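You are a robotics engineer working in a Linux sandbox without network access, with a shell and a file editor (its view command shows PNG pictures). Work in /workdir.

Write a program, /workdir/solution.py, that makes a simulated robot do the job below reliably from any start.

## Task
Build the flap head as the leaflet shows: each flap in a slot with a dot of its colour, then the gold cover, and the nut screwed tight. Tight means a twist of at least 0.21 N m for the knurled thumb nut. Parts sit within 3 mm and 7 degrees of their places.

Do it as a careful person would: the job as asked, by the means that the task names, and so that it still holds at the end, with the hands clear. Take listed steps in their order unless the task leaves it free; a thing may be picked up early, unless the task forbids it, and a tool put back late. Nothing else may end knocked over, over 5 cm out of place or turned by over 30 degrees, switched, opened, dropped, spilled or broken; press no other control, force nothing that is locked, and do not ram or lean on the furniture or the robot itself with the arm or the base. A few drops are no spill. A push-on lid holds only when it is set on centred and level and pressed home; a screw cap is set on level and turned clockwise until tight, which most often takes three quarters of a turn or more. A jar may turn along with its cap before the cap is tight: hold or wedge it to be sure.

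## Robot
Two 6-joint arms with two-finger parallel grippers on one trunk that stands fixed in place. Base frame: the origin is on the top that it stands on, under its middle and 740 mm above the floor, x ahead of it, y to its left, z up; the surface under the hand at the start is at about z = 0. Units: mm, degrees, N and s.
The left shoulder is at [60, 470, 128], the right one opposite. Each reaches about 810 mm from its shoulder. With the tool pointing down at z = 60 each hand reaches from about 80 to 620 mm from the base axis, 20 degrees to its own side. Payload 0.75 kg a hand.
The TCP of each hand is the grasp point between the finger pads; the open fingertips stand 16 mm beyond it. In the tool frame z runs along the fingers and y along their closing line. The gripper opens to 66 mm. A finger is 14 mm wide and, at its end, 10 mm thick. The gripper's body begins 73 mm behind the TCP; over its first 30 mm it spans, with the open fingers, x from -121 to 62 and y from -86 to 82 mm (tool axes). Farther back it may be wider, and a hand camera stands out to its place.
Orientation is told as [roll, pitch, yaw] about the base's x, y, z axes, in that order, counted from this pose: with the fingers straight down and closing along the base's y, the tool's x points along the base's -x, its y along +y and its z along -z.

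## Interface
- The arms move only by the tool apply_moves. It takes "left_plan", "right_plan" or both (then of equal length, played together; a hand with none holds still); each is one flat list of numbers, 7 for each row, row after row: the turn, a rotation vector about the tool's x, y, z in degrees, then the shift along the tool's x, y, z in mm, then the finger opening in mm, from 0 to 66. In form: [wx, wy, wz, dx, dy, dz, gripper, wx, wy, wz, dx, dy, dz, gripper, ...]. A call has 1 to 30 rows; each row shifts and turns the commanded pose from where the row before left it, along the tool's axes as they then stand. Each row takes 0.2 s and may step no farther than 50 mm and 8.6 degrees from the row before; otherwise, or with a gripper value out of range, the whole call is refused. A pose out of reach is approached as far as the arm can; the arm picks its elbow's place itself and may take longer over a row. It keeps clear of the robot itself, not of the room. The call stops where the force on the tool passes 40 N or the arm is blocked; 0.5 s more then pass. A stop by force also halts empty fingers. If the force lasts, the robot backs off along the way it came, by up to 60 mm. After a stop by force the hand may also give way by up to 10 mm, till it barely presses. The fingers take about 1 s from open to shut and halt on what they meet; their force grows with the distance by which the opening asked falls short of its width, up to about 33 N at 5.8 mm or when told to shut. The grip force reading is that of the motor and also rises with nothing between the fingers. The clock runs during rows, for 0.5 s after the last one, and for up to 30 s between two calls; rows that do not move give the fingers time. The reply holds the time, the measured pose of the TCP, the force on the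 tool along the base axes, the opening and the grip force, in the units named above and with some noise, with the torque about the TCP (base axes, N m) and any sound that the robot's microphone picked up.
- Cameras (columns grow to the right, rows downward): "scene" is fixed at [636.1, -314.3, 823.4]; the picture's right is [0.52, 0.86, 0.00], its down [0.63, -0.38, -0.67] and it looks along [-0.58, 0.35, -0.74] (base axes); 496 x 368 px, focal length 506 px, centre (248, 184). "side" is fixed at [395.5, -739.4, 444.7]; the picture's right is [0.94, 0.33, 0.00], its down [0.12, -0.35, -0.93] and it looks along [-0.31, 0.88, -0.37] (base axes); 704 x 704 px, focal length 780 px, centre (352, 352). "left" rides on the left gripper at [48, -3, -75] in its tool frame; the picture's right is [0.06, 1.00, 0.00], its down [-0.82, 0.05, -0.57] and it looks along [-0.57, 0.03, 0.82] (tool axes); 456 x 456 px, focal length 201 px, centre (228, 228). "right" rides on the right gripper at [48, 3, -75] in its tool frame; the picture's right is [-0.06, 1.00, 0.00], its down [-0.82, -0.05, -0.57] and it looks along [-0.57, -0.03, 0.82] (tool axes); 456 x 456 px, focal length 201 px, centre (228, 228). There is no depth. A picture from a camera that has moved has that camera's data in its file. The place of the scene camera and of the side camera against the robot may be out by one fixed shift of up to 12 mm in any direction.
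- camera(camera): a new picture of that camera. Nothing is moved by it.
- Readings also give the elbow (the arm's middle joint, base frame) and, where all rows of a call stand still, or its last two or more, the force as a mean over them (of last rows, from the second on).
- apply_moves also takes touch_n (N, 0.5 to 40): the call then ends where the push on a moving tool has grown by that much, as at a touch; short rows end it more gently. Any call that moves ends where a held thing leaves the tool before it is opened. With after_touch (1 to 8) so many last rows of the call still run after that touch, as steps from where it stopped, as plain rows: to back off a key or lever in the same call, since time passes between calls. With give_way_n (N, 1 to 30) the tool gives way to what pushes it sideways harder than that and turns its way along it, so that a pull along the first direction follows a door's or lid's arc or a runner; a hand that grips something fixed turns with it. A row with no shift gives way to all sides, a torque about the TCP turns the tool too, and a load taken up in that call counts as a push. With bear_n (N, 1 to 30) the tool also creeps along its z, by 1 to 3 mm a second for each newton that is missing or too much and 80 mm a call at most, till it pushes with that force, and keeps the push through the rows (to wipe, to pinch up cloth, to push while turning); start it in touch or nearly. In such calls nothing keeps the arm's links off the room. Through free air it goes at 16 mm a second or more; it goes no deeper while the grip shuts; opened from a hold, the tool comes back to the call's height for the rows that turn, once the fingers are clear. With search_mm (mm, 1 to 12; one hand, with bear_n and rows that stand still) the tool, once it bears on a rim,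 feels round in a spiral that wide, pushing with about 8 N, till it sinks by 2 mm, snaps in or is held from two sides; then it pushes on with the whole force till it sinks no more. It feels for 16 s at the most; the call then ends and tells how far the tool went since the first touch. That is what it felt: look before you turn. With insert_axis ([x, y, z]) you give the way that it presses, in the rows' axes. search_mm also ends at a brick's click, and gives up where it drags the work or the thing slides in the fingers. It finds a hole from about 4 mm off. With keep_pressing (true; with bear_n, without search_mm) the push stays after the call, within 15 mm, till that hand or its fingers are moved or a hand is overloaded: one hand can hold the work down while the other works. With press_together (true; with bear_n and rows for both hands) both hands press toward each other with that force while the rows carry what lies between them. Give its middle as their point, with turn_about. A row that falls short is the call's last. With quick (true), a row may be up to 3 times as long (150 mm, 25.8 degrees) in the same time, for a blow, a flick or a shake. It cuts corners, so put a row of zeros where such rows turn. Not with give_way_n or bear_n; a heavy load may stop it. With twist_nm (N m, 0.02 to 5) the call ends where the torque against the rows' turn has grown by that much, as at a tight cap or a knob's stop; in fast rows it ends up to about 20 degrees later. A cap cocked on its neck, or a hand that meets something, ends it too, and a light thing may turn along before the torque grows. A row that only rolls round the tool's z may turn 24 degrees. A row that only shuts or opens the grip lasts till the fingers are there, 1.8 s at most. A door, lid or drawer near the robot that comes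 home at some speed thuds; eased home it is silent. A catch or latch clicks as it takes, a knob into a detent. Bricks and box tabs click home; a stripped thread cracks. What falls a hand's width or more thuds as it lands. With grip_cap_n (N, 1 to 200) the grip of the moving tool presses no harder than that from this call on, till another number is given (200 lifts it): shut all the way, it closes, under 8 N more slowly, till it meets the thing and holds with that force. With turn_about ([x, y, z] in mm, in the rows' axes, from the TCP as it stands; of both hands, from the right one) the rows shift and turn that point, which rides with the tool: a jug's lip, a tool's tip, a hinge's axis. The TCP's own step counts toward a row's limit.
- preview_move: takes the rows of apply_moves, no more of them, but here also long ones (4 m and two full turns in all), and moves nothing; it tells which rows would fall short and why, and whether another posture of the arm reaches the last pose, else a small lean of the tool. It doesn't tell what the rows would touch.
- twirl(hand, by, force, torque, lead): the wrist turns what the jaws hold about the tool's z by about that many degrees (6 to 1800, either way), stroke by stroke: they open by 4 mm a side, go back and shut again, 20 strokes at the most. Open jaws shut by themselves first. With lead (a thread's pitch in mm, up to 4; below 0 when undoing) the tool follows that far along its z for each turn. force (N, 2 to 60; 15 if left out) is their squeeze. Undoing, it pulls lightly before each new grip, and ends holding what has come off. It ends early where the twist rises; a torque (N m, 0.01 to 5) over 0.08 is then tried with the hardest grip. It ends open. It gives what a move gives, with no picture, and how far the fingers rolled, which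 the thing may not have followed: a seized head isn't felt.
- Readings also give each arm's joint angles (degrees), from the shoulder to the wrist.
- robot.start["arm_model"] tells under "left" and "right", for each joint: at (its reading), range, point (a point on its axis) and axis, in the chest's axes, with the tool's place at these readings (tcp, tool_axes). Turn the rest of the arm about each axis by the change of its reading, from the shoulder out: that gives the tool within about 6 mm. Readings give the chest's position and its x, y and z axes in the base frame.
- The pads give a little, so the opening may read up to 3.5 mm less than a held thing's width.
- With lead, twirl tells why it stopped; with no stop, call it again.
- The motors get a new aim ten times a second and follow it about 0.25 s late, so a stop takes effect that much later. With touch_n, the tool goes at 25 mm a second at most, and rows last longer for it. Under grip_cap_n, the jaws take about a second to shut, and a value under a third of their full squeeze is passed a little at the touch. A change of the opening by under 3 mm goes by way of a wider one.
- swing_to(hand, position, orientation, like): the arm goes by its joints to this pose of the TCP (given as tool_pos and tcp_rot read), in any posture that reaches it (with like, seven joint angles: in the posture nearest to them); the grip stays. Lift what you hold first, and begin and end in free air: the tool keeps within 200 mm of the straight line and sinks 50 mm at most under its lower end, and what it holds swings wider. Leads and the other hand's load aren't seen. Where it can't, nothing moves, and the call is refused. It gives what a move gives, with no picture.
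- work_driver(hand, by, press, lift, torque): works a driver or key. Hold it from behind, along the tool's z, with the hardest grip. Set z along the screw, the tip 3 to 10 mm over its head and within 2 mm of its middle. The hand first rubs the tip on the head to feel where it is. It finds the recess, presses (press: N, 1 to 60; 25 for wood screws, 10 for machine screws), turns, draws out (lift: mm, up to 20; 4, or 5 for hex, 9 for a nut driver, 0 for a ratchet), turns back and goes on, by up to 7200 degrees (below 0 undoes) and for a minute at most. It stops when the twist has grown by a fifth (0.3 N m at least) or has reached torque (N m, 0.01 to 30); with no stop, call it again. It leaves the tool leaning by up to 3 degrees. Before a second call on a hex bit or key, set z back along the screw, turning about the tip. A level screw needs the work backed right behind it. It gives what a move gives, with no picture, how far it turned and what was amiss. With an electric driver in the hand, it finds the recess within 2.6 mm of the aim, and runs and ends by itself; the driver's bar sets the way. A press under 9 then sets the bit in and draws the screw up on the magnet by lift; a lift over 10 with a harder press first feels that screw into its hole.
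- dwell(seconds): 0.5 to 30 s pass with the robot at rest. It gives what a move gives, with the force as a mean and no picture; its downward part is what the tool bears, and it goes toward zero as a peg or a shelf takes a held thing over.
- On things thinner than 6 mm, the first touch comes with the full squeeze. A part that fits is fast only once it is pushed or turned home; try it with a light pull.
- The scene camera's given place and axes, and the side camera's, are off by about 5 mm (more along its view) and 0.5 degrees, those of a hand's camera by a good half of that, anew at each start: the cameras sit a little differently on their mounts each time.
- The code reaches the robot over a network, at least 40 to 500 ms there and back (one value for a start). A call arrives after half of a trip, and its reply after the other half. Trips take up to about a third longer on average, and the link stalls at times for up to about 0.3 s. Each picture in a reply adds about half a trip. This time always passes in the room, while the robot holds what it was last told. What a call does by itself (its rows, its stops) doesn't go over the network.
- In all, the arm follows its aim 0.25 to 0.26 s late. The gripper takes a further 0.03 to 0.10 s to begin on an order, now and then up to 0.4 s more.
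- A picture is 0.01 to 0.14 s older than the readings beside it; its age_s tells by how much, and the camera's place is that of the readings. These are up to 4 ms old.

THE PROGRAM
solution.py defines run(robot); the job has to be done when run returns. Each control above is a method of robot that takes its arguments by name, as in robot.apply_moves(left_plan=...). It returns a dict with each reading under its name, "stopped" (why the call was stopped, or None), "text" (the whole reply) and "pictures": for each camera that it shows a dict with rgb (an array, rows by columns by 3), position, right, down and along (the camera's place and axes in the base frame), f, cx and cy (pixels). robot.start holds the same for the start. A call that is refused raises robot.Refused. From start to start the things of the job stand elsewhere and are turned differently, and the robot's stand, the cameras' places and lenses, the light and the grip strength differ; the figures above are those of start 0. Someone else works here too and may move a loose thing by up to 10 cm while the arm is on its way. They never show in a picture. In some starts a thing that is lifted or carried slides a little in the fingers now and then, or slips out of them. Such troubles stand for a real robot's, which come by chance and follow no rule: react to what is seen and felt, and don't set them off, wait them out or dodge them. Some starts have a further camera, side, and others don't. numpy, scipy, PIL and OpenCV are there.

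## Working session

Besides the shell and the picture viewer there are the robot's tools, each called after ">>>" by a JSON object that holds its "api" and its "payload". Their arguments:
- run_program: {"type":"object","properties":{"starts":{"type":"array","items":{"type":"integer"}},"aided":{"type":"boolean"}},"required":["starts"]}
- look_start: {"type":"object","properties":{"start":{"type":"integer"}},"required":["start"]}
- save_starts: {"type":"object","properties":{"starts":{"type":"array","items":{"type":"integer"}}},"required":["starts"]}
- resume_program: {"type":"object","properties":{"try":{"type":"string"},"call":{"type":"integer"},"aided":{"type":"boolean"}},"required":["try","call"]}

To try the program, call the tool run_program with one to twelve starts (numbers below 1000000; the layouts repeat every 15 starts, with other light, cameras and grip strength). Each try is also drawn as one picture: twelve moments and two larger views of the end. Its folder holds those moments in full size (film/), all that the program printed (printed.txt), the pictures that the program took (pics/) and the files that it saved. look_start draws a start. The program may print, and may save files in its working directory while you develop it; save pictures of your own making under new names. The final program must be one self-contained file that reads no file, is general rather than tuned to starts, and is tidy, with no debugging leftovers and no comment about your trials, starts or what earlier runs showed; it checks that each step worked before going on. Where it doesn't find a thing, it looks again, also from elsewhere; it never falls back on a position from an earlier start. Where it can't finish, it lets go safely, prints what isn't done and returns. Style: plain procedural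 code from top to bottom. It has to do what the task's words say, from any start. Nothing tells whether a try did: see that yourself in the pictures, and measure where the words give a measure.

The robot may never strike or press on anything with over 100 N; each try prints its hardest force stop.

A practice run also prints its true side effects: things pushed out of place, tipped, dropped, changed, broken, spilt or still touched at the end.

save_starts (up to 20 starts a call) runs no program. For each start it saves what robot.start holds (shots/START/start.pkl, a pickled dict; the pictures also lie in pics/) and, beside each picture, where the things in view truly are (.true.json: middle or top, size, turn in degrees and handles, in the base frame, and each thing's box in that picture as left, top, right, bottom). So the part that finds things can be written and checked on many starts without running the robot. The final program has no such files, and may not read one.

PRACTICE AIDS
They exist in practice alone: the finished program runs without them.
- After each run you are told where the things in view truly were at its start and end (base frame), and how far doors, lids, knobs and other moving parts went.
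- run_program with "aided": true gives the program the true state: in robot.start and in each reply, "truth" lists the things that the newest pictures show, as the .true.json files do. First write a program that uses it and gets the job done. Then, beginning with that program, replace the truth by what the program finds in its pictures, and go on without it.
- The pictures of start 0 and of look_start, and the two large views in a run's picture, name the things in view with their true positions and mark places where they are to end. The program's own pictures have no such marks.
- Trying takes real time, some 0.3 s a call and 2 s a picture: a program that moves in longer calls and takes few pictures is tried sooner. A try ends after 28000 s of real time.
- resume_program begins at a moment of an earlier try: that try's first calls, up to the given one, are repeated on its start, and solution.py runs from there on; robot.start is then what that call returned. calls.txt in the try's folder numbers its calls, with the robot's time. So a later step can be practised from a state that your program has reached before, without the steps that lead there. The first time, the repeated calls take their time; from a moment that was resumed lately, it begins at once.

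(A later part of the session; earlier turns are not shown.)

```bash
cd /workdir; for s in 2 10 13 12; do echo == $s; sed -n '/seek nut/,$p' runs/036_start$s/log.txt | grep -v -E "lower|free |low grasp|nut (left|right) \[\]" | sed -E 's/ +/ /g; s/array//g; s/\[view ([0-9]+) t=[0-9]+\]/v\1/; s/pick ([0-9.]+) .*/p\1/' | tr '\n' '|' | sed 's/| v[0-9]* p/ p/g; s/| face/ f/g' | tr '|' '\n' | cut -c1-230; done
```

```text
== 2
 v10seek nut left [('upright', 1.0, ([143.33, 212.54, 13.81]))]
TURN upright [143.33 212.54 13.81] 0.08524033934370658 p0.89 p0.88 p0.82 f upright 50 5
 gap 30.5 23.0 [ 1.98 0.33 0.12 0.14 -0.45 0.38] 16.33409783610469
PUT DOWN [144. 204. 23.27]
 v16seek nut left [('upright', 0.69, ([136.84, 204.24, 10.36]))]
 v21seek nut right [('rolling', 0.65, ([ 127.02, -157.42, 15.66]))]
 v23seek nut left [('rolling', 0.76, ([137.33, 204.68, 14.63]))]
TURN rolling [137.33 204.68 14.63] 0.17107750561815896 p0.79 p0.8 p0.79
 gap 31.1 23.0 [ 0.27 0.16 -0.06 -0.29 -0.29 -0.09] 16.060625084795987
PUT DOWN [144. 252. 17.62]
 fix aim after: stopped in row 1 (left hand): the force on the tool passed its limit at 61 N (the readings are from after the stop); the commanded pose is now the measured one
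=========== now recover
 v27seek nut left [('upright', 0.8, ([145.73, 250. , 9.87]))]
FETCH nut [145.73 250. 9.87] p0.82 f upright 41 55
TURN inverted [142.8 252.34 6.81] 0.10063607382109657 p0.86 f inverted 51 28 p0.82 f inverted 55 27 p0.72 f inverted 46 30
 gap 31.2 23.0 [ 1.24 -0.32 -0.07 0.73 -0.21 0.15] 16.148721852062522
PUT DOWN [168. 180. 24.23]
 v32seek nut left [('rolling', 0.84, ([153.44, 175.13, 13.9 ]))]
TURN rolling [153.44 175.13 13.9 ] 349.4584489753594 p0.75 p0.7 p0.71
 gap 15.9 23.2 [ 0.54 1.37 0.21 -0.31 -0.21 -1.65] 16.15502746234222
PUT DOWN [168. 228. 18.51]
 v37seek nut left [('rolling', 0.76, ([170.4 , 220.67, 13.7 ])), ('upright', 0.55, ([169.83, 221.15, 15.72]))]
 v43seek nut left [('rolling', 0.75, ([167.41, 225.13, 13.85])), ('upright', 0.62, ([166.45, 221.64, 4.9 ]))]
 v44seek nut left [('rolling', 0.82, ([172.43, 223.43, 15.4 ]))]
TURN rolling [172.43 223.43 15.4 ] 0.2266131426599561 p0.82 p0.77 p0.73
 gap 31.2 22.6 [ 0.03 0.27 -0.36 -0.62 -0.13 -1.06] 17.57841791178555
PUT DOWN [168. 228. 22.63]
 v48seek nut left [('upright', 0.78, ([171.81, 224.42, 11.94]))]
FETCH nut [171.81 224.42 11.94] p0.92 f upright 53 32 p0.97 f upright 57 34 p0.93 f upright 58 38
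 gap 30.2 23.1 [-0.19 0.07 0.02 -0.76 0.58 0.48] 17.55219968873905
 v52 held [0.36 0.36 0.01 0.18 0. 1.06] 29.8
PUT DOWN [144. 276. 16.66]
 v53seek nut left [('upright', 0.74, ([148.07, 273.87, 11.13]))]
 v54seek nut left [('upright', 0.75, ([143.84, 275.14, 13.41]))]
 v56seek nut right [('upright', 0.64, ([ 65.29, -173.34, 16.57]))]
 v59seek nut right [('rolling', 0.67, ([ -10.26, -125.44, 15.98]))]
 v60seek nut left [('upright', 0.91, ([150.91, 277.58, 11.72]))] p0.93 f upright 54 31 p0.97 f upright 58 35 p0.98 f upright 56 36
== 10
 v10seek nut left [('upright', 0.79, ([ 30.44, 166.07, 11.83]))]
TURN upright [ 30.44 166.07 11.83] 1.335017131764175 p0.0
 v12seek nut left [('upright', 0.89, ([ 75.64, 190.88, 12.96]))]
TURN upright [ 75.64 190.88 12.96] 0.45477266229345387 p0.78 p0.75 p0.78 f upright 47 4
 gap 30.7 33.1 [0.25 0.05 0.02 0.42 0.96 0.56] 13.773370520971696
PUT DOWN [ 96. 204. 23.94]
 v17seek nut left [('upright', 0.55, ([ 91.8 , 204.69, 9.29]))]
 v21seek nut right [('rolling', 0.7, ([ 79.45, -166.1 , 16.49]))]
 v23seek nut right [('rolling', 0.72, ([ 75.14, -115.45, 15.67]))]
 v25seek nut left [('rolling', 0.69, ([ 89.39, 206.87, 15.17]))]
TURN rolling [ 75.14 -115.45 15.67] 3.317154098696083 p0.24
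=========== now recover
 v33seek nut left [('rolling', 0.73, ([ 89.17, 207.08, 14.55]))]
 v35seek nut right [('rolling', 0.76, ([ 91.33, -213.69, 16.06]))]
TURN rolling [ 91.33 -213.69 16.06] 0.2444377873234476 p0.17
 v38seek nut right [('rolling', 0.61, ([ 90.06, -213.95, 15.96]))]
 v40seek nut left [('upright', 0.57, ([149.78, 118.45, 12.28]))]
 v43seek nut left [('upright', 0.55, ([ 91.87, 204.62, 9.02]))]
 v45seek nut right [('rolling', 0.58, ([ 74.45, -114.49, 15.52]))]
TURN rolling [ 90.06 -213.95 15.96] 1.3921915386796049 p0.69
 fix aim after: stopped in row 4 (right hand): the force on the tool passed its limit at 44 N (the readings are from after the stop); the commanded pose is now the measured one
 v48seek nut right [('upright', 0.63, ([ 145.05, -152.77, 14.09])), ('rolling', 0.5, ([ 91.21, -213.32, 16.01]))]
 v51seek nut left [('rolling', 0.72, ([ 89.05, 202.47, 15.65]))]
 v53seek nut left [('upright', 0.57, ([ 92.17, 204.82, 9.92]))]
 v55seek nut right [('rolling', 0.56, ([ 74.72, -115.05, 15.71]))]
TURN rolling [ 89.05 202.47 15.65] 0.6679532885950551 p0.77 p0.69 p0.71
 gap 31.2 32.4 [-0.17 0.69 -0.05 0.32 -0.02 1.4 ] 14.230171893401234
PUT DOWN [144. 204. 20.27]
 v61seek nut left [('upright', 0.8, ([147.22, 203.18, 11.27])), ('upright', 0.56, ([ 37.25, 119.93, 10.47]))]
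FETCH nut [147.22 203.18 11.27] p0.8 p0.89 f upright 56 31 p0.87
 gap 31.3 32.9 [ 0.03 0.38 0.47 -0.49 0.03 -0.64] 17.225878851390775
 v65 held [ 0.13 -0.05 0.03 0.21 -0.06 -0.36] 31.3
PUT DOWN [192. 252. 19.21]
 v66seek nut left [('upright', 0.77, ([193.53, 248.4 , 13.25]))] p0.82 p0.9 f upright 56 34 p0.92 f upright 55 29
== 13
 v4 [view 5 t=32] [view 6 t=36] [view 7 t=42] [view 8 t=46]seek nut right [('upright', 0.65, ([169.18, -30.57, 80.98]))]
 v9seek nut right [('upright', 0.68, ([ 79.4 , -172.74, 11.73])), ('rolling', 0.65, ([ 83.8 , -212.11, 16.18])), ('upright', 0.56, ([ 83.9 , -220.69, 16.72]))]
 v10seek nut left [('upright', 0.78, ([ 92.21, 201.12, 12.98]))]
TURN upright [ 92.21 201.12 12.98] 0.09782311778525538 p0.87 p0.83 p0.77 f upright 43 6
 gap 30.6 32.5 [ 0.27 -0.45 0.02 -0.12 0.64 0.86] 14.889963578399858
PUT DOWN [ 96. 204. 23.63]
 v16seek nut left [('upright', 0.67, ([ 93.14, 196.03, 9.7 ]))]
 v18seek nut right [('upright', 0.58, ([ 16.4 , -216.92, 12.82]))]
 v19seek nut right [('rolling', 0.69, ([ 84.48, -172.75, 16.41]))]
 v21seek nut right [('rolling', 0.69, ([ 148.11, -169.88, 16.08]))]
 v23seek nut left [('rolling', 0.86, ([ 92.51, 196.77, 12.64]))]
TURN rolling [ 92.51 196.77 12.64] 0.23830151809726444 p0.72 p0.72 p0.71
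 gap 30.9 32.9 [-0.25 0.35 0.06 0.18 -0.2 -0.01] 15.379621165707704
PUT DOWN [ 72. 204. 17.63]
 fix aim after: stopped in row 1 (left hand): the force on the tool passed its limit at 50 N (the readings are from after the stop); the commanded pose is now the measured one
=========== now recover
 v27seek nut left [('upright', 0.81, ([ 74.48, 199.93, 11.05]))]
FETCH nut [ 74.48 199.93 11.05] p0.69 f upright 35 45
TURN inverted [ 71.54 201.63 4.76] 0.14164423348671787 p0.77 f inverted 48 28 p0.79 f inverted 51 28 p0.66 f inverted 43 37
 gap 30.9 33.4 [ 0.29 0.36 0.29 -1.28 0.75 -0.32] 15.331494188316725
PUT DOWN [ 96. 204. 22.11]
 v33seek nut left [('rolling', 0.64, ([ 85.99, 201.13, 15.9 ]))]
 v34seek nut left [('rolling', 0.64, ([ 84.15, 201.52, 13.63]))]
 v37seek nut right [('rolling', 0.66, ([ 26.15, -117.78, 15.68]))]
 v38seek nut right [('rolling', 0.72, ([ 148.93, -171.36, 17.57]))]
 v40seek nut left [('rolling', 0.71, ([ 85.72, 200.86, 15.21]))]
 v42seek nut left [('rolling', 0.71, ([ 84.78, 201.14, 12.32])), ('upright', 0.45, ([ 88.8 , 200.63, 11.23]))]
TURN rolling [ 148.93 -171.36 17.57] 189.61151909954438 p0.37
 v45seek nut right [('rolling', 0.65, ([100.97, -46.3 , 15.13])), ('upright', 0.59, ([100.3 , -43.31, 8.94])), ('upright', 0.56, ([ 20.62, -168.38, 7.08]))]
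 v46seek nut left [('rolling', 0.66, ([ 84.07, 201.47, 13.74]))]
 v47seek nut left [('rolling', 0.74, ([ 85.48, 201.14, 15.11]))]
 v49seek nut left [('rolling', 0.69, ([ 84.82, 200.76, 13.15]))]
 v50seek nut left [('rolling', 0.65, ([ 85.83, 201.06, 15.54])), ('upright', 0.57, ([ 93.74, 208.51, 14.77]))]
 v51seek nut right [('rolling', 0.69, ([ 149.26, -122.43, 15.47]))]
 v52seek nut right [('upright', 0.61, ([ 18.91, -168.49, 11.45]))]
 v53seek nut right [('upright', 0.67, ([ 82.3 , -218.31, 15.6 ]))]
TURN rolling [ 85.48 201.14 15.11] 0.15791916642094153 p0.81 p0.76 p0.74
 gap 31.0 33.2 [ 0.19 1.12 -0.31 -0.5 -0.32 0.79] 15.20917935907866
PUT DOWN [ 72. 252. 20.97]
 v57seek nut left [('upright', 1.0, ([ 77.59, 251.48, 12.59]))]
FETCH nut [ 77.59 251.48 12.59] p0.8 p0.8 p0.93
 gap 30.3 32.6 [-0.22 0.08 -0.44 -0.7 0.39 -0.19] 17.025119342244352
 v61 held [ 0.02 -1.34 0.03 1.46 -0.1 0.81] 30.3
PUT DOWN [ 24. 204. 17.57]
 fix aim after: stopped in row 1 (left hand): the force on the tool passed its limit at 49 N (the readings are from after the stop); the commanded pose is now the measured one
 v62seek nut left [('upright', 0.88, ([ 27.07, 201.71, 11.48]))] p0.8 p0.8 p0.85
== 12
 v12seek nut left [('upright', 0.83, ([131.75, 240.15, 13.17]))]
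TURN upright [131.75 240.15 13.17] 0.09482396683482125 p0.87 p0.9 p0.84
 gap 31.0 32.9 [ 1.05 1.24 -0.01 -0.17 -0.41 -0.31] 17.23703863734974
PUT DOWN [120. 180. 23.01]
 v16seek nut left [('rolling', 0.86, ([128.48, 183.17, 15.73]))]
TURN rolling [128.48 183.17 15.73] 3.285204103737073 p0.75 p0.75 p0.75
 gap 15.8 33.1 [-0.53 0.02 -0.1 -0.78 0.92 -0.69] 15.313455333167354
PUT DOWN [ 0. 204. 17.18]
=========== now recover
 v20seek nut left [('rolling', 0.82, ([ 1.78, 213.75, 12.88]))]
TURN rolling [ 1.78 213.75 12.88] 414.09051773244954 p0.89 p0.95 p0.92
 gap 31.1 32.9 [ 0.18 -0.19 0.05 0.18 1.08 0.01] 15.932235478448206
PUT DOWN [ 96. 204. 17.16]
 v24seek nut left [('rolling', 0.8, ([ 90.77, 204.69, 14.57]))]
TURN rolling [ 90.77 204.69 14.57] 312.206669332142 p0.8 p0.79 p0.66
 gap 31.0 32.9 [-0.25 -0.35 -0.14 0.36 1.19 -0.65] 15.338828816709167
PUT DOWN [ 96. 276. 16.96]
 v29seek nut left [('rolling', 0.81, ([ 96.95, 276.59, 15.13]))]
TURN rolling [ 96.95 276.59 15.13] 0.15734439121440474 p0.81 p0.82 p0.7
 gap 31.1 33.1 [ 0.38 0.41 0.12 -0.2 -0.04 -0.47] 16.96290580587717
PUT DOWN [ 96. 228. 22.06]
 v33seek nut left [('upright', 0.96, ([ 87.07, 225.7 , 12.8 ]))]
FETCH nut [ 87.07 225.7 12.8 ] p0.89 f upright 49 31 p0.96 f upright 58 37 p0.94 f upright 53 37
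 gap 30.6 33.0 [ 0.06 -0.41 0. 1.18 1.13 -1.41] 20.347297772460877
 v37 held [-0.22 0.15 0.03 -0.4 -0.14 -0.14] 30.6
PUT DOWN [144. 204. 19.76]
 v38seek nut left [('upright', 0.97, ([149.72, 201.32, 13.37]))] p0.93 f upright 53 31 p0.94 f upright 55 35 p0.98 f upright 58 42
```

```bash
cd /workdir; ls; ls src tmp; wc -l src/*.py; cat tmp/build.sh; cat tmp/dev.py
```

```text
pics
runs
shots
solution.py
src
start0
tmp
src:
10_geometry.py
20_models.py
30_vision.py
40_finding.py
50_arms.py
60_motion.py
70_survey.py
75_handling.py
80_flaps.py
85_cover_nut.py
90_run.py

tmp:
build.sh
c1.py
c5.py
c6.py
c7.py
cal.py
cal2.py
cal3.py
d.sh
dev.py
e.py
e1.py
ed.py
f1.py
f2.py
g1.py
g2.py
h1.py
h2.py
hubviews.pkl
k1.py
k2.py
k3.py
k4.py
k5.py
k6.py
lib.py
m.py
m2.py
m3.py
n1.py
obs.pkl
old_80_flaps.py
p1.py
r.py
r.sh
scenes.png
sh2.py
show.py
sides.png
src_026
src_030
src_035
t.py
t1.py
t2.py
th.py
tl.py
tl2.py
u.py
v1.py
v2.py
v3.py
v4.py
x1.py
x10.py
x11.py
x2.py
x3.py
x4.py
x5.py
x6.py
x7.py
x8.py
x9.py
xlib.py
z.png
z1.png
   82 src/10_geometry.py
  161 src/20_models.py
  162 src/30_vision.py
  334 src/40_finding.py
  106 src/50_arms.py
  250 src/60_motion.py
   93 src/70_survey.py
  410 src/75_handling.py
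   82 src/80_flaps.py
  198 src/85_cover_nut.py
   33 src/90_run.py
 1911 total
#!/bin/bash
# usage: build.sh [extra files...]
cd /workdir && cat src/[0-9]*.py "$@" > solution.py && python -c "import ast;ast.parse(open('solution.py').read())" && wc -l solution.py


import pickle
np.set_printoptions(precision=2,suppress=True,linewidth=170)
VIEWS=[]
LOG=open('log.txt','w')
def log(*a,**k): print(*a,file=LOG,flush=True,**k)
_look=look
def look(arm):
    v=_look(arm)
    VIEWS.append({'rgb':v['rgb'].clip(0,255).astype(np.uint8),**{k:v[k] for k in ('camera','f','centre','fingers','hidden_by')},'tool':arm['pose'],'hub':arm['hub'],'gap':arm['gap'],'name':arm['name'],'joints':arm['joints'],'fits':[],'clock':arm['reply']['clock']})
    v['n']=len(VIEWS)-1
    log('      [view %d t=%.0f]'%(v['n'],arm['reply']['clock']),end='')
    return v
_see_held=see_held
def see_held(arm,view,part,held):
    r=_see_held(arm,view,part,held)
    VIEWS[view['n']]['fits'].append(('held',None if r is None else arm['pose']@r,part['outline'],part['solids']))
    return r
_fit_hub=fit_hub
def fit_hub(job,view,guess,*a):
    r=_fit_hub(job,view,guess,*a)
    VIEWS[view['n']]['fits'].append(('hub',r[0],list(job['filled']),job['covered']))
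    return r
_see_again=see_again
def see_again(view,thing):
    r=_see_again(view,thing)
    VIEWS[view['n']]['fits'].append(('again',thing['pose'],thing['part']['outline'],thing['part']['solids']))
    return r
def dump():
    for v in VIEWS: v["rgb"]=cv2.imencode(".jpg",v["rgb"],[1,95,cv2.IMWRITE_JPEG_SAMPLING_FACTOR,cv2.IMWRITE_JPEG_SAMPLING_FACTOR_444])[1]
    pickle.dump(VIEWS,open("views.pkl","wb"))
_run=run
def run(robot):
    try: _run(robot)
    finally: dump()
```

```bash
cd /workdir; cat src/10_geometry.py src/20_models.py src/30_vision.py
```

```text
import cv2
import numpy as np
from scipy.optimize import least_squares, linear_sum_assignment
from scipy.signal import fftconvolve
from scipy.spatial import ConvexHull
from scipy.spatial.transform import Rotation


# ---------------------------------------------------------------- geometry (mm, degrees)

def turn(vector):
    """The 4 x 4 pose of a turn by a rotation vector."""
    pose = np.eye(4)
    pose[:3, :3] = cv2.Rodrigues(np.radians(np.asarray(vector, float)))[0]
    return pose


def rx(angle):
    return turn([angle, 0, 0])


def ry(angle):
    return turn([0, angle, 0])


def rz(angle):
    return turn([0, 0, angle])


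def shift(x, y, z):
    pose = np.eye(4)
    pose[:3, 3] = x, y, z
    return pose


def inv(pose):
    return np.linalg.inv(pose)


def carry(pose, points):
    return np.asarray(points, float) @ pose[:3, :3].T + pose[:3, 3]


def turn_of(pose):
    return Rotation.from_matrix(pose[:3, :3]).as_rotvec(degrees=True)


def as_step(pose):
    """A pose as six numbers: rotation vector, then shift."""
    return np.r_[turn_of(pose), pose[:3, 3]]


def from_step(step):
    return shift(*step[3:]) @ turn(step[:3])


def placed(pose, position):
    """The same orientation at another position."""
    moved = pose.copy()
    moved[:3, 3] = position
    return moved


def heading(vector):
    return float(np.degrees(np.arctan2(vector[1], vector[0])))


def wrap(angle):
    return (angle + 180) % 360 - 180


def norm(vector):
    return float(np.linalg.norm(vector))


def ring(radius, count, z=0.0, first=0.0, last=360.0):
    angles = np.radians(first + (np.arange(count) + 0.5) * (last - first) / count)
    return np.stack([radius * np.cos(angles), radius * np.sin(angles), np.full(count, z)], 1)


DOWN = ry(180)


# ---------------------------------------------------------------- shapes of the parts
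# An outline is an array of edge points: place (3), direction (3), a place just inside the
# surface (3), the kind of that surface and a weight. A solid is the planes of a convex body.

RED, GREEN, BLUE, GOLD, DARK, BRIGHT, VIVID, ANY = range(8)
NAMES = {RED: "red", GREEN: "green", BLUE: "blue"}

HUB_TOP, HUB_RADIUS, STUD_TOP, STUD_RADIUS = 74.6, 30.3, 99.8, 5.0
DOT_RING, DOT_RADIUS, PLATE_HALF, PLATE_TOP = 15.37, 4.0, 65.2, 8.0
SLOT_FLOOR, SLOT_BACK, SLOT_WIDE, SLOT_NECK = 40.0, 21.1, 5.77, 2.94
ROOT_RADIUS = 21.95
FLAP_LENGTH, FLAP_HEIGHT, PAD_HALF, PAD_START = 42.3, 34.9, 5.9, 13.5
ROOT_WIDE, ROOT_NECK, NECK_START, COLLAR_START, COLLAR_END, COLLAR_HALF = 4.64, 2.04, 9.1, 11.2, 16.0, 3.9


def line_edge(start, end, inside, kind, count, weight=1.0, margin=0.15):
    start, end = np.array(start, float), np.array(end, float)
    points = start + np.linspace(margin, 1 - margin, count)[:, None] * (end - start)
    along = np.tile((end - start) / norm(end - start), (count, 1))
    return np.c_[points, along, points + inside, np.full(count, kind), np.full(count, weight)]


def round_edge(centre, radius, kind, count, weight=1.0, first=0.0, last=360.0, side=1.0):
    out = ring(1.0, count, 0.0, first, last)
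    points = centre + radius * out
    return np.c_[points, np.cross([0, 0, 1], out), points - side * out,
                 np.full(count, kind), np.full(count, weight)]


def moved_outline(pose, outline):
    return np.c_[carry(pose, outline[:, :3]), outline[:, 3:6] @ pose[:3, :3].T,
                 carry(pose, outline[:, 6:9]), outline[:, 9:]]


def prism(corners, low, high):
    return np.array([[x, y, z] for x, y, *_ in corners for z in (low, high)], float)


def block(x0, x1, half, low, high):
    return prism([(x0, -half), (x0, half), (x1, half), (x1, -half)], low, high)


def solid(corners):
    return np.unique(ConvexHull(corners).equations.round(6), axis=0)


def moved_solids(pose, solids):
    return [planes @ inv(pose) for planes in solids]


# A flap's frame: origin under the middle of the root's back, x towards the pad, z up.
ROOT_BODY = prism([(0, -ROOT_WIDE), (0, ROOT_WIDE), (NECK_START, ROOT_NECK), (NECK_START, -ROOT_NECK)],
                  0, FLAP_HEIGHT)
COLLAR_BODY = block(COLLAR_START, COLLAR_END, COLLAR_HALF, 0, FLAP_HEIGHT)
PAD_BODY = block(PAD_START, FLAP_LENGTH - 0.3, PAD_HALF - 0.3, 0.6, FLAP_HEIGHT - 0.6)
FLAP_SOLIDS = [solid(body) for body in (
    ROOT_BODY, block(NECK_START - 1, COLLAR_START + 1, ROOT_NECK, 0, FLAP_HEIGHT), COLLAR_BODY, PAD_BODY)]
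PAD_MIDDLE = PAD_BODY.mean(0)


def flap_outline(colour):
    top, pad, end = FLAP_HEIGHT, PAD_HALF - 0.3, FLAP_LENGTH - 0.3
    edges = []
    for z, pad_z, down in ((top, top - 0.6, -1), (0, 0.6, 1)):
        edges += [line_edge((0, -ROOT_WIDE, z), (0, ROOT_WIDE, z), (1, 0, down), DARK, 7, margin=0.2),
                  line_edge((COLLAR_END, -COLLAR_HALF, z), (COLLAR_END, COLLAR_HALF, z), (1, 0, 0), colour, 6,
                            margin=0.25),
                  line_edge((end, 2 - pad, pad_z), (end, pad - 2, pad_z), (-1, 0, down), colour, 6)]
        for s in (1, -1):
            edges += [line_edge((0, s * ROOT_WIDE, z), (NECK_START, s * ROOT_NECK, z), (0, -s, down), ANY, 5),
                      line_edge((COLLAR_END + 2, s * pad, pad_z), (end - 2, s * pad, pad_z), (0, -s, down),
                                colour, 8, 0.5, 0.05)]
    for s in (1, -1):
        edges += [line_edge((0, s * ROOT_WIDE, 0), (0, s * ROOT_WIDE, top), (1, -s, 0), DARK, 10, margin=0.1),
                  line_edge((end, s * pad, 1), (end, s * pad, top - 1), (-1, -s, 0), colour, 6, 0.5)]
    return np.vstack(edges)


# A part's stances are the ways it can rest, each as its pose over a place on the bench.
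# A sighting of it that scores more than "sure" ends the search.
FLAP_STANCES = {"upright": np.eye(4),
                "lying": shift(0, 0, PAD_HALF) @ rx(90) @ shift(-FLAP_LENGTH / 2, 0, -FLAP_HEIGHT / 2)}
FLAPS = {colour: {"name": name + " flap", "kind": colour, "outline": flap_outline(colour), "solids": FLAP_SOLIDS,
                  "middle": PAD_MIDDLE, "centre": np.array([FLAP_LENGTH / 2, 0, FLAP_HEIGHT / 2]),
                  "width": 2 * PAD_HALF, "stances": FLAP_STANCES, "sure": 0.4} for colour, name in NAMES.items()}


def round_part(name, kind, radius, height, hole, collar_height=0.0, collar_radius=0.0):
    """A disc with a hole, which may stand on a narrower collar. Its frame: origin under its middle, z up."""
    top = round_edge((0, 0, height), 0.983 * radius, kind, 48)
    low = round_edge((0, 0, collar_height), 0.983 * radius, kind, 48, 0.7)
    top[:, 8] -= 1
    low[:, 8] += 1
    edges = [top, low, round_edge((0, 0, height), hole, BRIGHT, 20, 0.7, side=-1)]
    bodies = [prism(ring(0.98 * radius, 24), collar_height, height)]
    middle, stances = np.array([0, 0, (collar_height + height) / 2]), {"upright": np.eye(4)}
    if collar_height:
        edges += [round_edge((0, 0, 0), collar_radius, ANY, 32, 0.7), round_edge((0, 0, 0), hole, ANY, 20, 0.7)]
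        bodies.append(prism(ring(0.98 * collar_radius, 16), 0, collar_height))
        stances.update(inverted=shift(0, 0, height) @ rx(180), rolling=shift(0, 0, radius) @ rx(90) @ shift(*-middle))
    return {"name": name, "kind": kind, "outline": np.vstack(edges), "bodies": bodies,
            "solids": [solid(body) for body in bodies], "middle": middle, "centre": middle, "width": 2 * radius,
            "height": height, "hole": hole, "stances": stances, "sure": 0.76}


COVER = round_part("cover", GOLD, 28.0, 9.3, 6.0)
NUT = round_part("nut", DARK, 16.0, 16.0, 5.35, 6.0, 10.0)

# The hub's frame: origin on the bench under the stud, x through slot 0, z up.
DOT_PLACES = np.array([carry(rz(40 * slot), [DOT_RING, 0, HUB_TOP]) for slot in range(9)])
HUB_SOLIDS = [solid(prism(ring(HUB_RADIUS, 18), SLOT_FLOOR, HUB_TOP)),
              solid(prism(ring(35.0, 18), SLOT_FLOOR - 4, SLOT_FLOOR)),
              solid(prism(ring(STUD_RADIUS + 0.6, 12), HUB_TOP, STUD_TOP)),
              solid(block(-PLATE_HALF, PLATE_HALF, PLATE_HALF, 0, PLATE_TOP))]
COVER_SEAT = shift(0, 0, 76.0)
NUT_SEAT = COVER_SEAT @ shift(0, 0, COVER["height"])


def seat(slot):
    """The pose, in the hub's frame, of a flap that sits in this slot."""
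    return rz(40 * slot) @ shift(ROOT_RADIUS, 0, HUB_TOP - FLAP_HEIGHT)


def dots_outline():
    return np.vstack([round_edge(place, DOT_RADIUS, VIVID, 14) for place in DOT_PLACES])


def teeth_outline(filled):
    edges = []
    for slot in range(9):
        part = [round_edge((0, 0, HUB_TOP), HUB_RADIUS, BRIGHT, 6, 0.6, 9, 31)]
        if slot not in filled:
            part += [line_edge((SLOT_BACK, s * SLOT_WIDE, HUB_TOP), (HUB_RADIUS - 0.15, s * SLOT_NECK, HUB_TOP),
                               (0, s, 0), BRIGHT, 4, 0.4, 0.25) for s in (1, -1)]
        edges.append(moved_outline(rz(40 * slot), np.vstack(part)))
    return np.vstack(edges)


def plate_outline():
    side = np.vstack([line_edge((PLATE_HALF, -PLATE_HALF, z), (PLATE_HALF, PLATE_HALF, z), (-1, 0, up), DARK, 30,
                                0.6, 0.04) for z, up in ((0, 1), (PLATE_TOP, -1))])
    return np.vstack([moved_outline(rz(90 * k), side) for k in range(4)])


def finger_outline(gap):
    edges = []
    for s in (1, -1):
        y = gap / 2 + 0.52
        edges += [line_edge((6.84, s * y, 17.2), (-2.53, s * y, 17.2), (0, s, 0), DARK, 8, margin=0.25),
                  line_edge((-2.53, s * y, 17.2), (-15.49, s * (y + 2.97), -27.8), (0, s, 0), DARK, 20, margin=0.06),
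                  line_edge((6.84, s * (y + 4.07), 17.2), (12.6, s * (y + 7.17), -2.8), (0, 0, -1), DARK, 16,
                            margin=0.1)]
    return np.vstack(edges)


def finger_bodies(gap):
    """The corners of a hull round each finger, in the tool's frame."""
    levels = ((18.2, -3.3, 7.8, 0.0, 6.0), (-20, -14, 18.5, 2.0, 18.0), (-55, -25, 29, 4.0, 30.0))
    return [np.array([(x, s * (gap / 2 + y), z) for z, back, front, inner, outer in levels
                      for x in (back, front) for y in (inner, outer)]) for s in (1, -1)]

# ---------------------------------------------------------------- pictures

def make_view(picture, gap=None):
    """A picture with its camera's pose and, for each kind of surface, a map that is high on it."""
    camera = np.eye(4)
    camera[:3] = np.stack([picture[key] for key in ("right", "down", "along", "position")], 1)
    camera[:3, :3] = Rotation.from_matrix(camera[:3, :3]).as_matrix()
    rgb = np.asarray(picture["rgb"], np.float32)
    return {"rgb": rgb, "camera": camera, "f": picture["f"], "centre": np.array([picture["cx"], picture["cy"]]),
            "gap": gap, "hidden_by": []}


def project(view, points):
    """Pixels of points that are given in the camera's frame."""
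    return points[..., :2] / np.maximum(points[..., 2:], 1.0) * view["f"] + view["centre"]


def pixels_of(view, points):
    return project(view, carry(inv(view["camera"]), points))


def sample(image, pixels, method=cv2.INTER_LINEAR):
    grid = (pixels - 0.5).astype(np.float32).reshape(-1, pixels.shape[-2], 2)
    values = cv2.remap(image, grid[..., 0], grid[..., 1], method, borderMode=cv2.BORDER_REPLICATE)
    return values.reshape(pixels.shape[:-1] + image.shape[2:])


def blocked(points, eye, solids):
    """Which points have one of the solids between them and the eye."""
    hit = np.zeros(len(points), bool)
    for planes in solids:
        height = points @ planes[:, :3].T + planes[:, 3] + 0.05
        slope = (eye - points) @ planes[:, :3].T
        cut = -height / np.where(np.abs(slope) < 1e-9, 1e-9, slope)
        hit |= np.where(slope < 0, cut, 0).max(1).clip(0) < np.where(slope >= 0, cut, 1).min(1)
    return hit


def visible(view, pose, points, solids=()):
    """Which points of a thing at this pose lie in the picture with nothing in front of them."""
    local = inv(view["camera"]) @ pose
    pixels = project(view, carry(local, points))
    inside = (pixels > 3).all(1) & (pixels < np.array(view["rgb"].shape[1::-1]) - 3).all(1)
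    inside &= carry(local, points)[:, 2] > 15
    screens = list(solids) + moved_solids(inv(pose), view["hidden_by"])
    inside[inside] = ~blocked(points[inside], inv(local)[:3, 3], screens)
    return inside


def strengths(rgb):
    """For each kind of surface, a measure that is linear in the colour and high on it."""
    r, g, b = np.moveaxis(rgb, -1, 0)
    grey = (r + g + b) / 3
    return np.stack([r - g, g - 0.65 * (r + b), b - r, r - b, -grey, grey, rgb.max(-1) - rgb.min(-1), 0 * grey])


def find_edges(view, pixels, normals, kinds, reach):
    """Along each normal, the offset of the likeliest edge and how clear it is (0 to 1)."""
    steps = np.arange(-reach - 1, reach + 1.01, 0.25)
    line = pixels[:, None] + steps[:, None] * normals[:, None]
    across = (normals[:, ::-1] * [1, -1])[:, None]
    profile = sum(sample(view["rgb"], line + side * across, cv2.INTER_CUBIC) for side in (-0.9, 0, 0.9)) / 3
    each = np.arange(len(pixels))
    surface = strengths(profile)[kinds, each]
    change = np.linalg.norm(profile[:, 6:] - profile[:, :-6], axis=2)
    drop = np.where(kinds[:, None] == ANY, 0.5 * change, surface[:, :-6] - surface[:, 6:])
    steps = steps[3:-3]
    peak = (change[:, 1:-1] >= change[:, 2:]) & (change[:, 1:-1] >= change[:, :-2])
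    score = np.sqrt(drop[:, 1:-1].clip(0)) * peak * np.exp(-(steps[1:-1] / reach) ** 2)
    best = score.argmax(1) + 1
    before, top, after = (change[each, best + k] for k in (-1, 0, 1))
    offset = steps[best] + 0.125 * (before - after) / np.minimum(before - 2 * top + after, -1e-6)
    return offset, (score.max(1) > 0) * np.clip((drop[each, best] - 3) / 20, 0, 1)


def match_edges(view, pose, outline, solids, reach):
    """The visible points of an outline: their pixels, normals, offsets to an edge and how clear that is."""
    edge, local = outline[visible(view, pose, outline[:, :3], solids)], inv(view["camera"]) @ pose
    if len(edge) < 10:
        return None
    pixels, ahead, inner = (project(view, carry(local, points)) for points in (
        edge[:, :3], edge[:, :3] + 0.1 * edge[:, 3:6], edge[:, 6:9]))
    normals = (ahead - pixels)[:, ::-1] * [1, -1]
    normals /= np.linalg.norm(normals, axis=1, keepdims=True) + 1e-9
    normals *= np.where(((pixels - inner) * normals).sum(1) < 0, -1, 1)[:, None]
    crease = creases(edge, inv(local)[:3, 3], solids)
    offset, clear = find_edges(view, pixels, normals, np.where(crease, ANY, edge[:, 9]).astype(int), reach)
    return edge, crease, pixels, normals, offset, clear


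def evidence(view, pose, outline, solids):
    """How much of a picture's edges an outline explains, less what it puts where there is none."""
    matched = match_edges(view, pose, outline, solids, 2)
    if matched is None:
        return 0.0
    edge, crease, pixels, normals, offset, clear = matched
    alike = (np.linalg.norm(pixels[:, None] - pixels, axis=2) < 1.5) & (np.abs(normals @ normals.T) > 0.8)
    gain = np.where((clear > 0.1) & (np.abs(offset) < 0.8), 1.0, np.where(crease, -0.2, -0.5))
    return float((gain * edge[:, 10] / alike.sum(1).clip(1)).sum())


def fit_outline(view, pose, outline, solids, reaches, prior, spread, pivot=(0, 0, 0)):
    """Moves a thing till its outline lies on the picture's edges.

    The pose is also drawn to the prior, which is known to within spread (three turns and three
    shifts about the pivot, in the thing's axes). Dark things may look swollen by a part of a pixel.
    Returns the pose and the share of the visible outline that lies on an edge.
    """
    to_pivot = shift(*pivot)
    to_camera = inv(view["camera"])
    share = swell = 0.0
    for reach in reaches:
        matched = match_edges(view, pose, outline, solids, reach)
        if matched is None:
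            return pose, 0.0
        edge, crease, pixels, normals, offset, clear = matched
        found = pixels + offset[:, None] * normals
        weight = clear * edge[:, 10] * np.where(crease, 0.3, 1)
        arms, swells = edge[:, :3] - pivot, np.where(edge[:, 9] == BRIGHT, -1.0, 1.0) * ~crease
        for _ in range(4):
            local = to_camera @ pose
            points = carry(local, edge[:, :3])
            miss = ((project(view, points) - found) * normals).sum(1) + swell * swells
            pull = np.c_[normals, -(normals * points[:, :2]).sum(1) / points[:, 2]] * view["f"] / points[:, 2:]
            pull = pull @ local[:3, :3]
            slopes = np.c_[np.radians(np.cross(arms, pull)), pull, swells]
            trust = weight / (1 + (miss / (0.22 * reach)) ** 2) ** 2 / (0.3 + 0.1 * reach) ** 2
            hold = 1 / np.r_[spread, 0.2] ** 2
            drift = np.r_[as_step(inv(prior @ to_pivot) @ pose @ to_pivot), swell]
            step = np.linalg.solve(slopes.T @ (slopes * trust[:, None]) + np.diag(hold),
                                   -slopes.T @ (trust * miss) - hold * drift)
            pose, swell = pose @ to_pivot @ from_step(step[:6]) @ inv(to_pivot), swell + step[6]
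        counted = edge[:, 10] * ~crease
        share = float((counted * (clear > 0.15) * (np.abs(miss) < 0.7)).sum() / max(counted.sum(), 8))
    return pose, share


def fit_nearby(view, guess, outline, solids, spread, pivot, prior=None):
    """Fits an outline from a guess and, while much of it finds no edge, from places round that guess."""
    best = guess, 0.0
    for aside in np.vstack([np.zeros(3), ring(4, 6), ring(8, 8), ring(4, 4, 5), ring(4, 4, -5)]):
        fit = fit_outline(view, shift(*aside) @ guess, outline, solids, [7, 5, 4, 3, 2],
                          shift(*aside) @ (guess if prior is None else prior), spread, pivot)
        best = max(best, fit, key=lambda fit: fit[1])
        if best[1] > 0.76:
            break
    return best


def creases(edge, eye, solids):
    """Which edge points lie between two visible faces of one body."""
    inward = edge[:, 6:9] - edge[:, :3]
    bevelled = np.abs(inward).sum(1) > 1.9
    sight = eye - edge[:, :3]
    sight /= np.linalg.norm(sight, axis=1, keepdims=True)
    behind = edge[:, :3] - 0.6 * sight
    within = np.zeros(len(edge), bool)
    for planes in solids:
        within |= (behind @ planes[:, :3].T + planes[:, 3] < -0.03).all(1)
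    return bevelled & within
```

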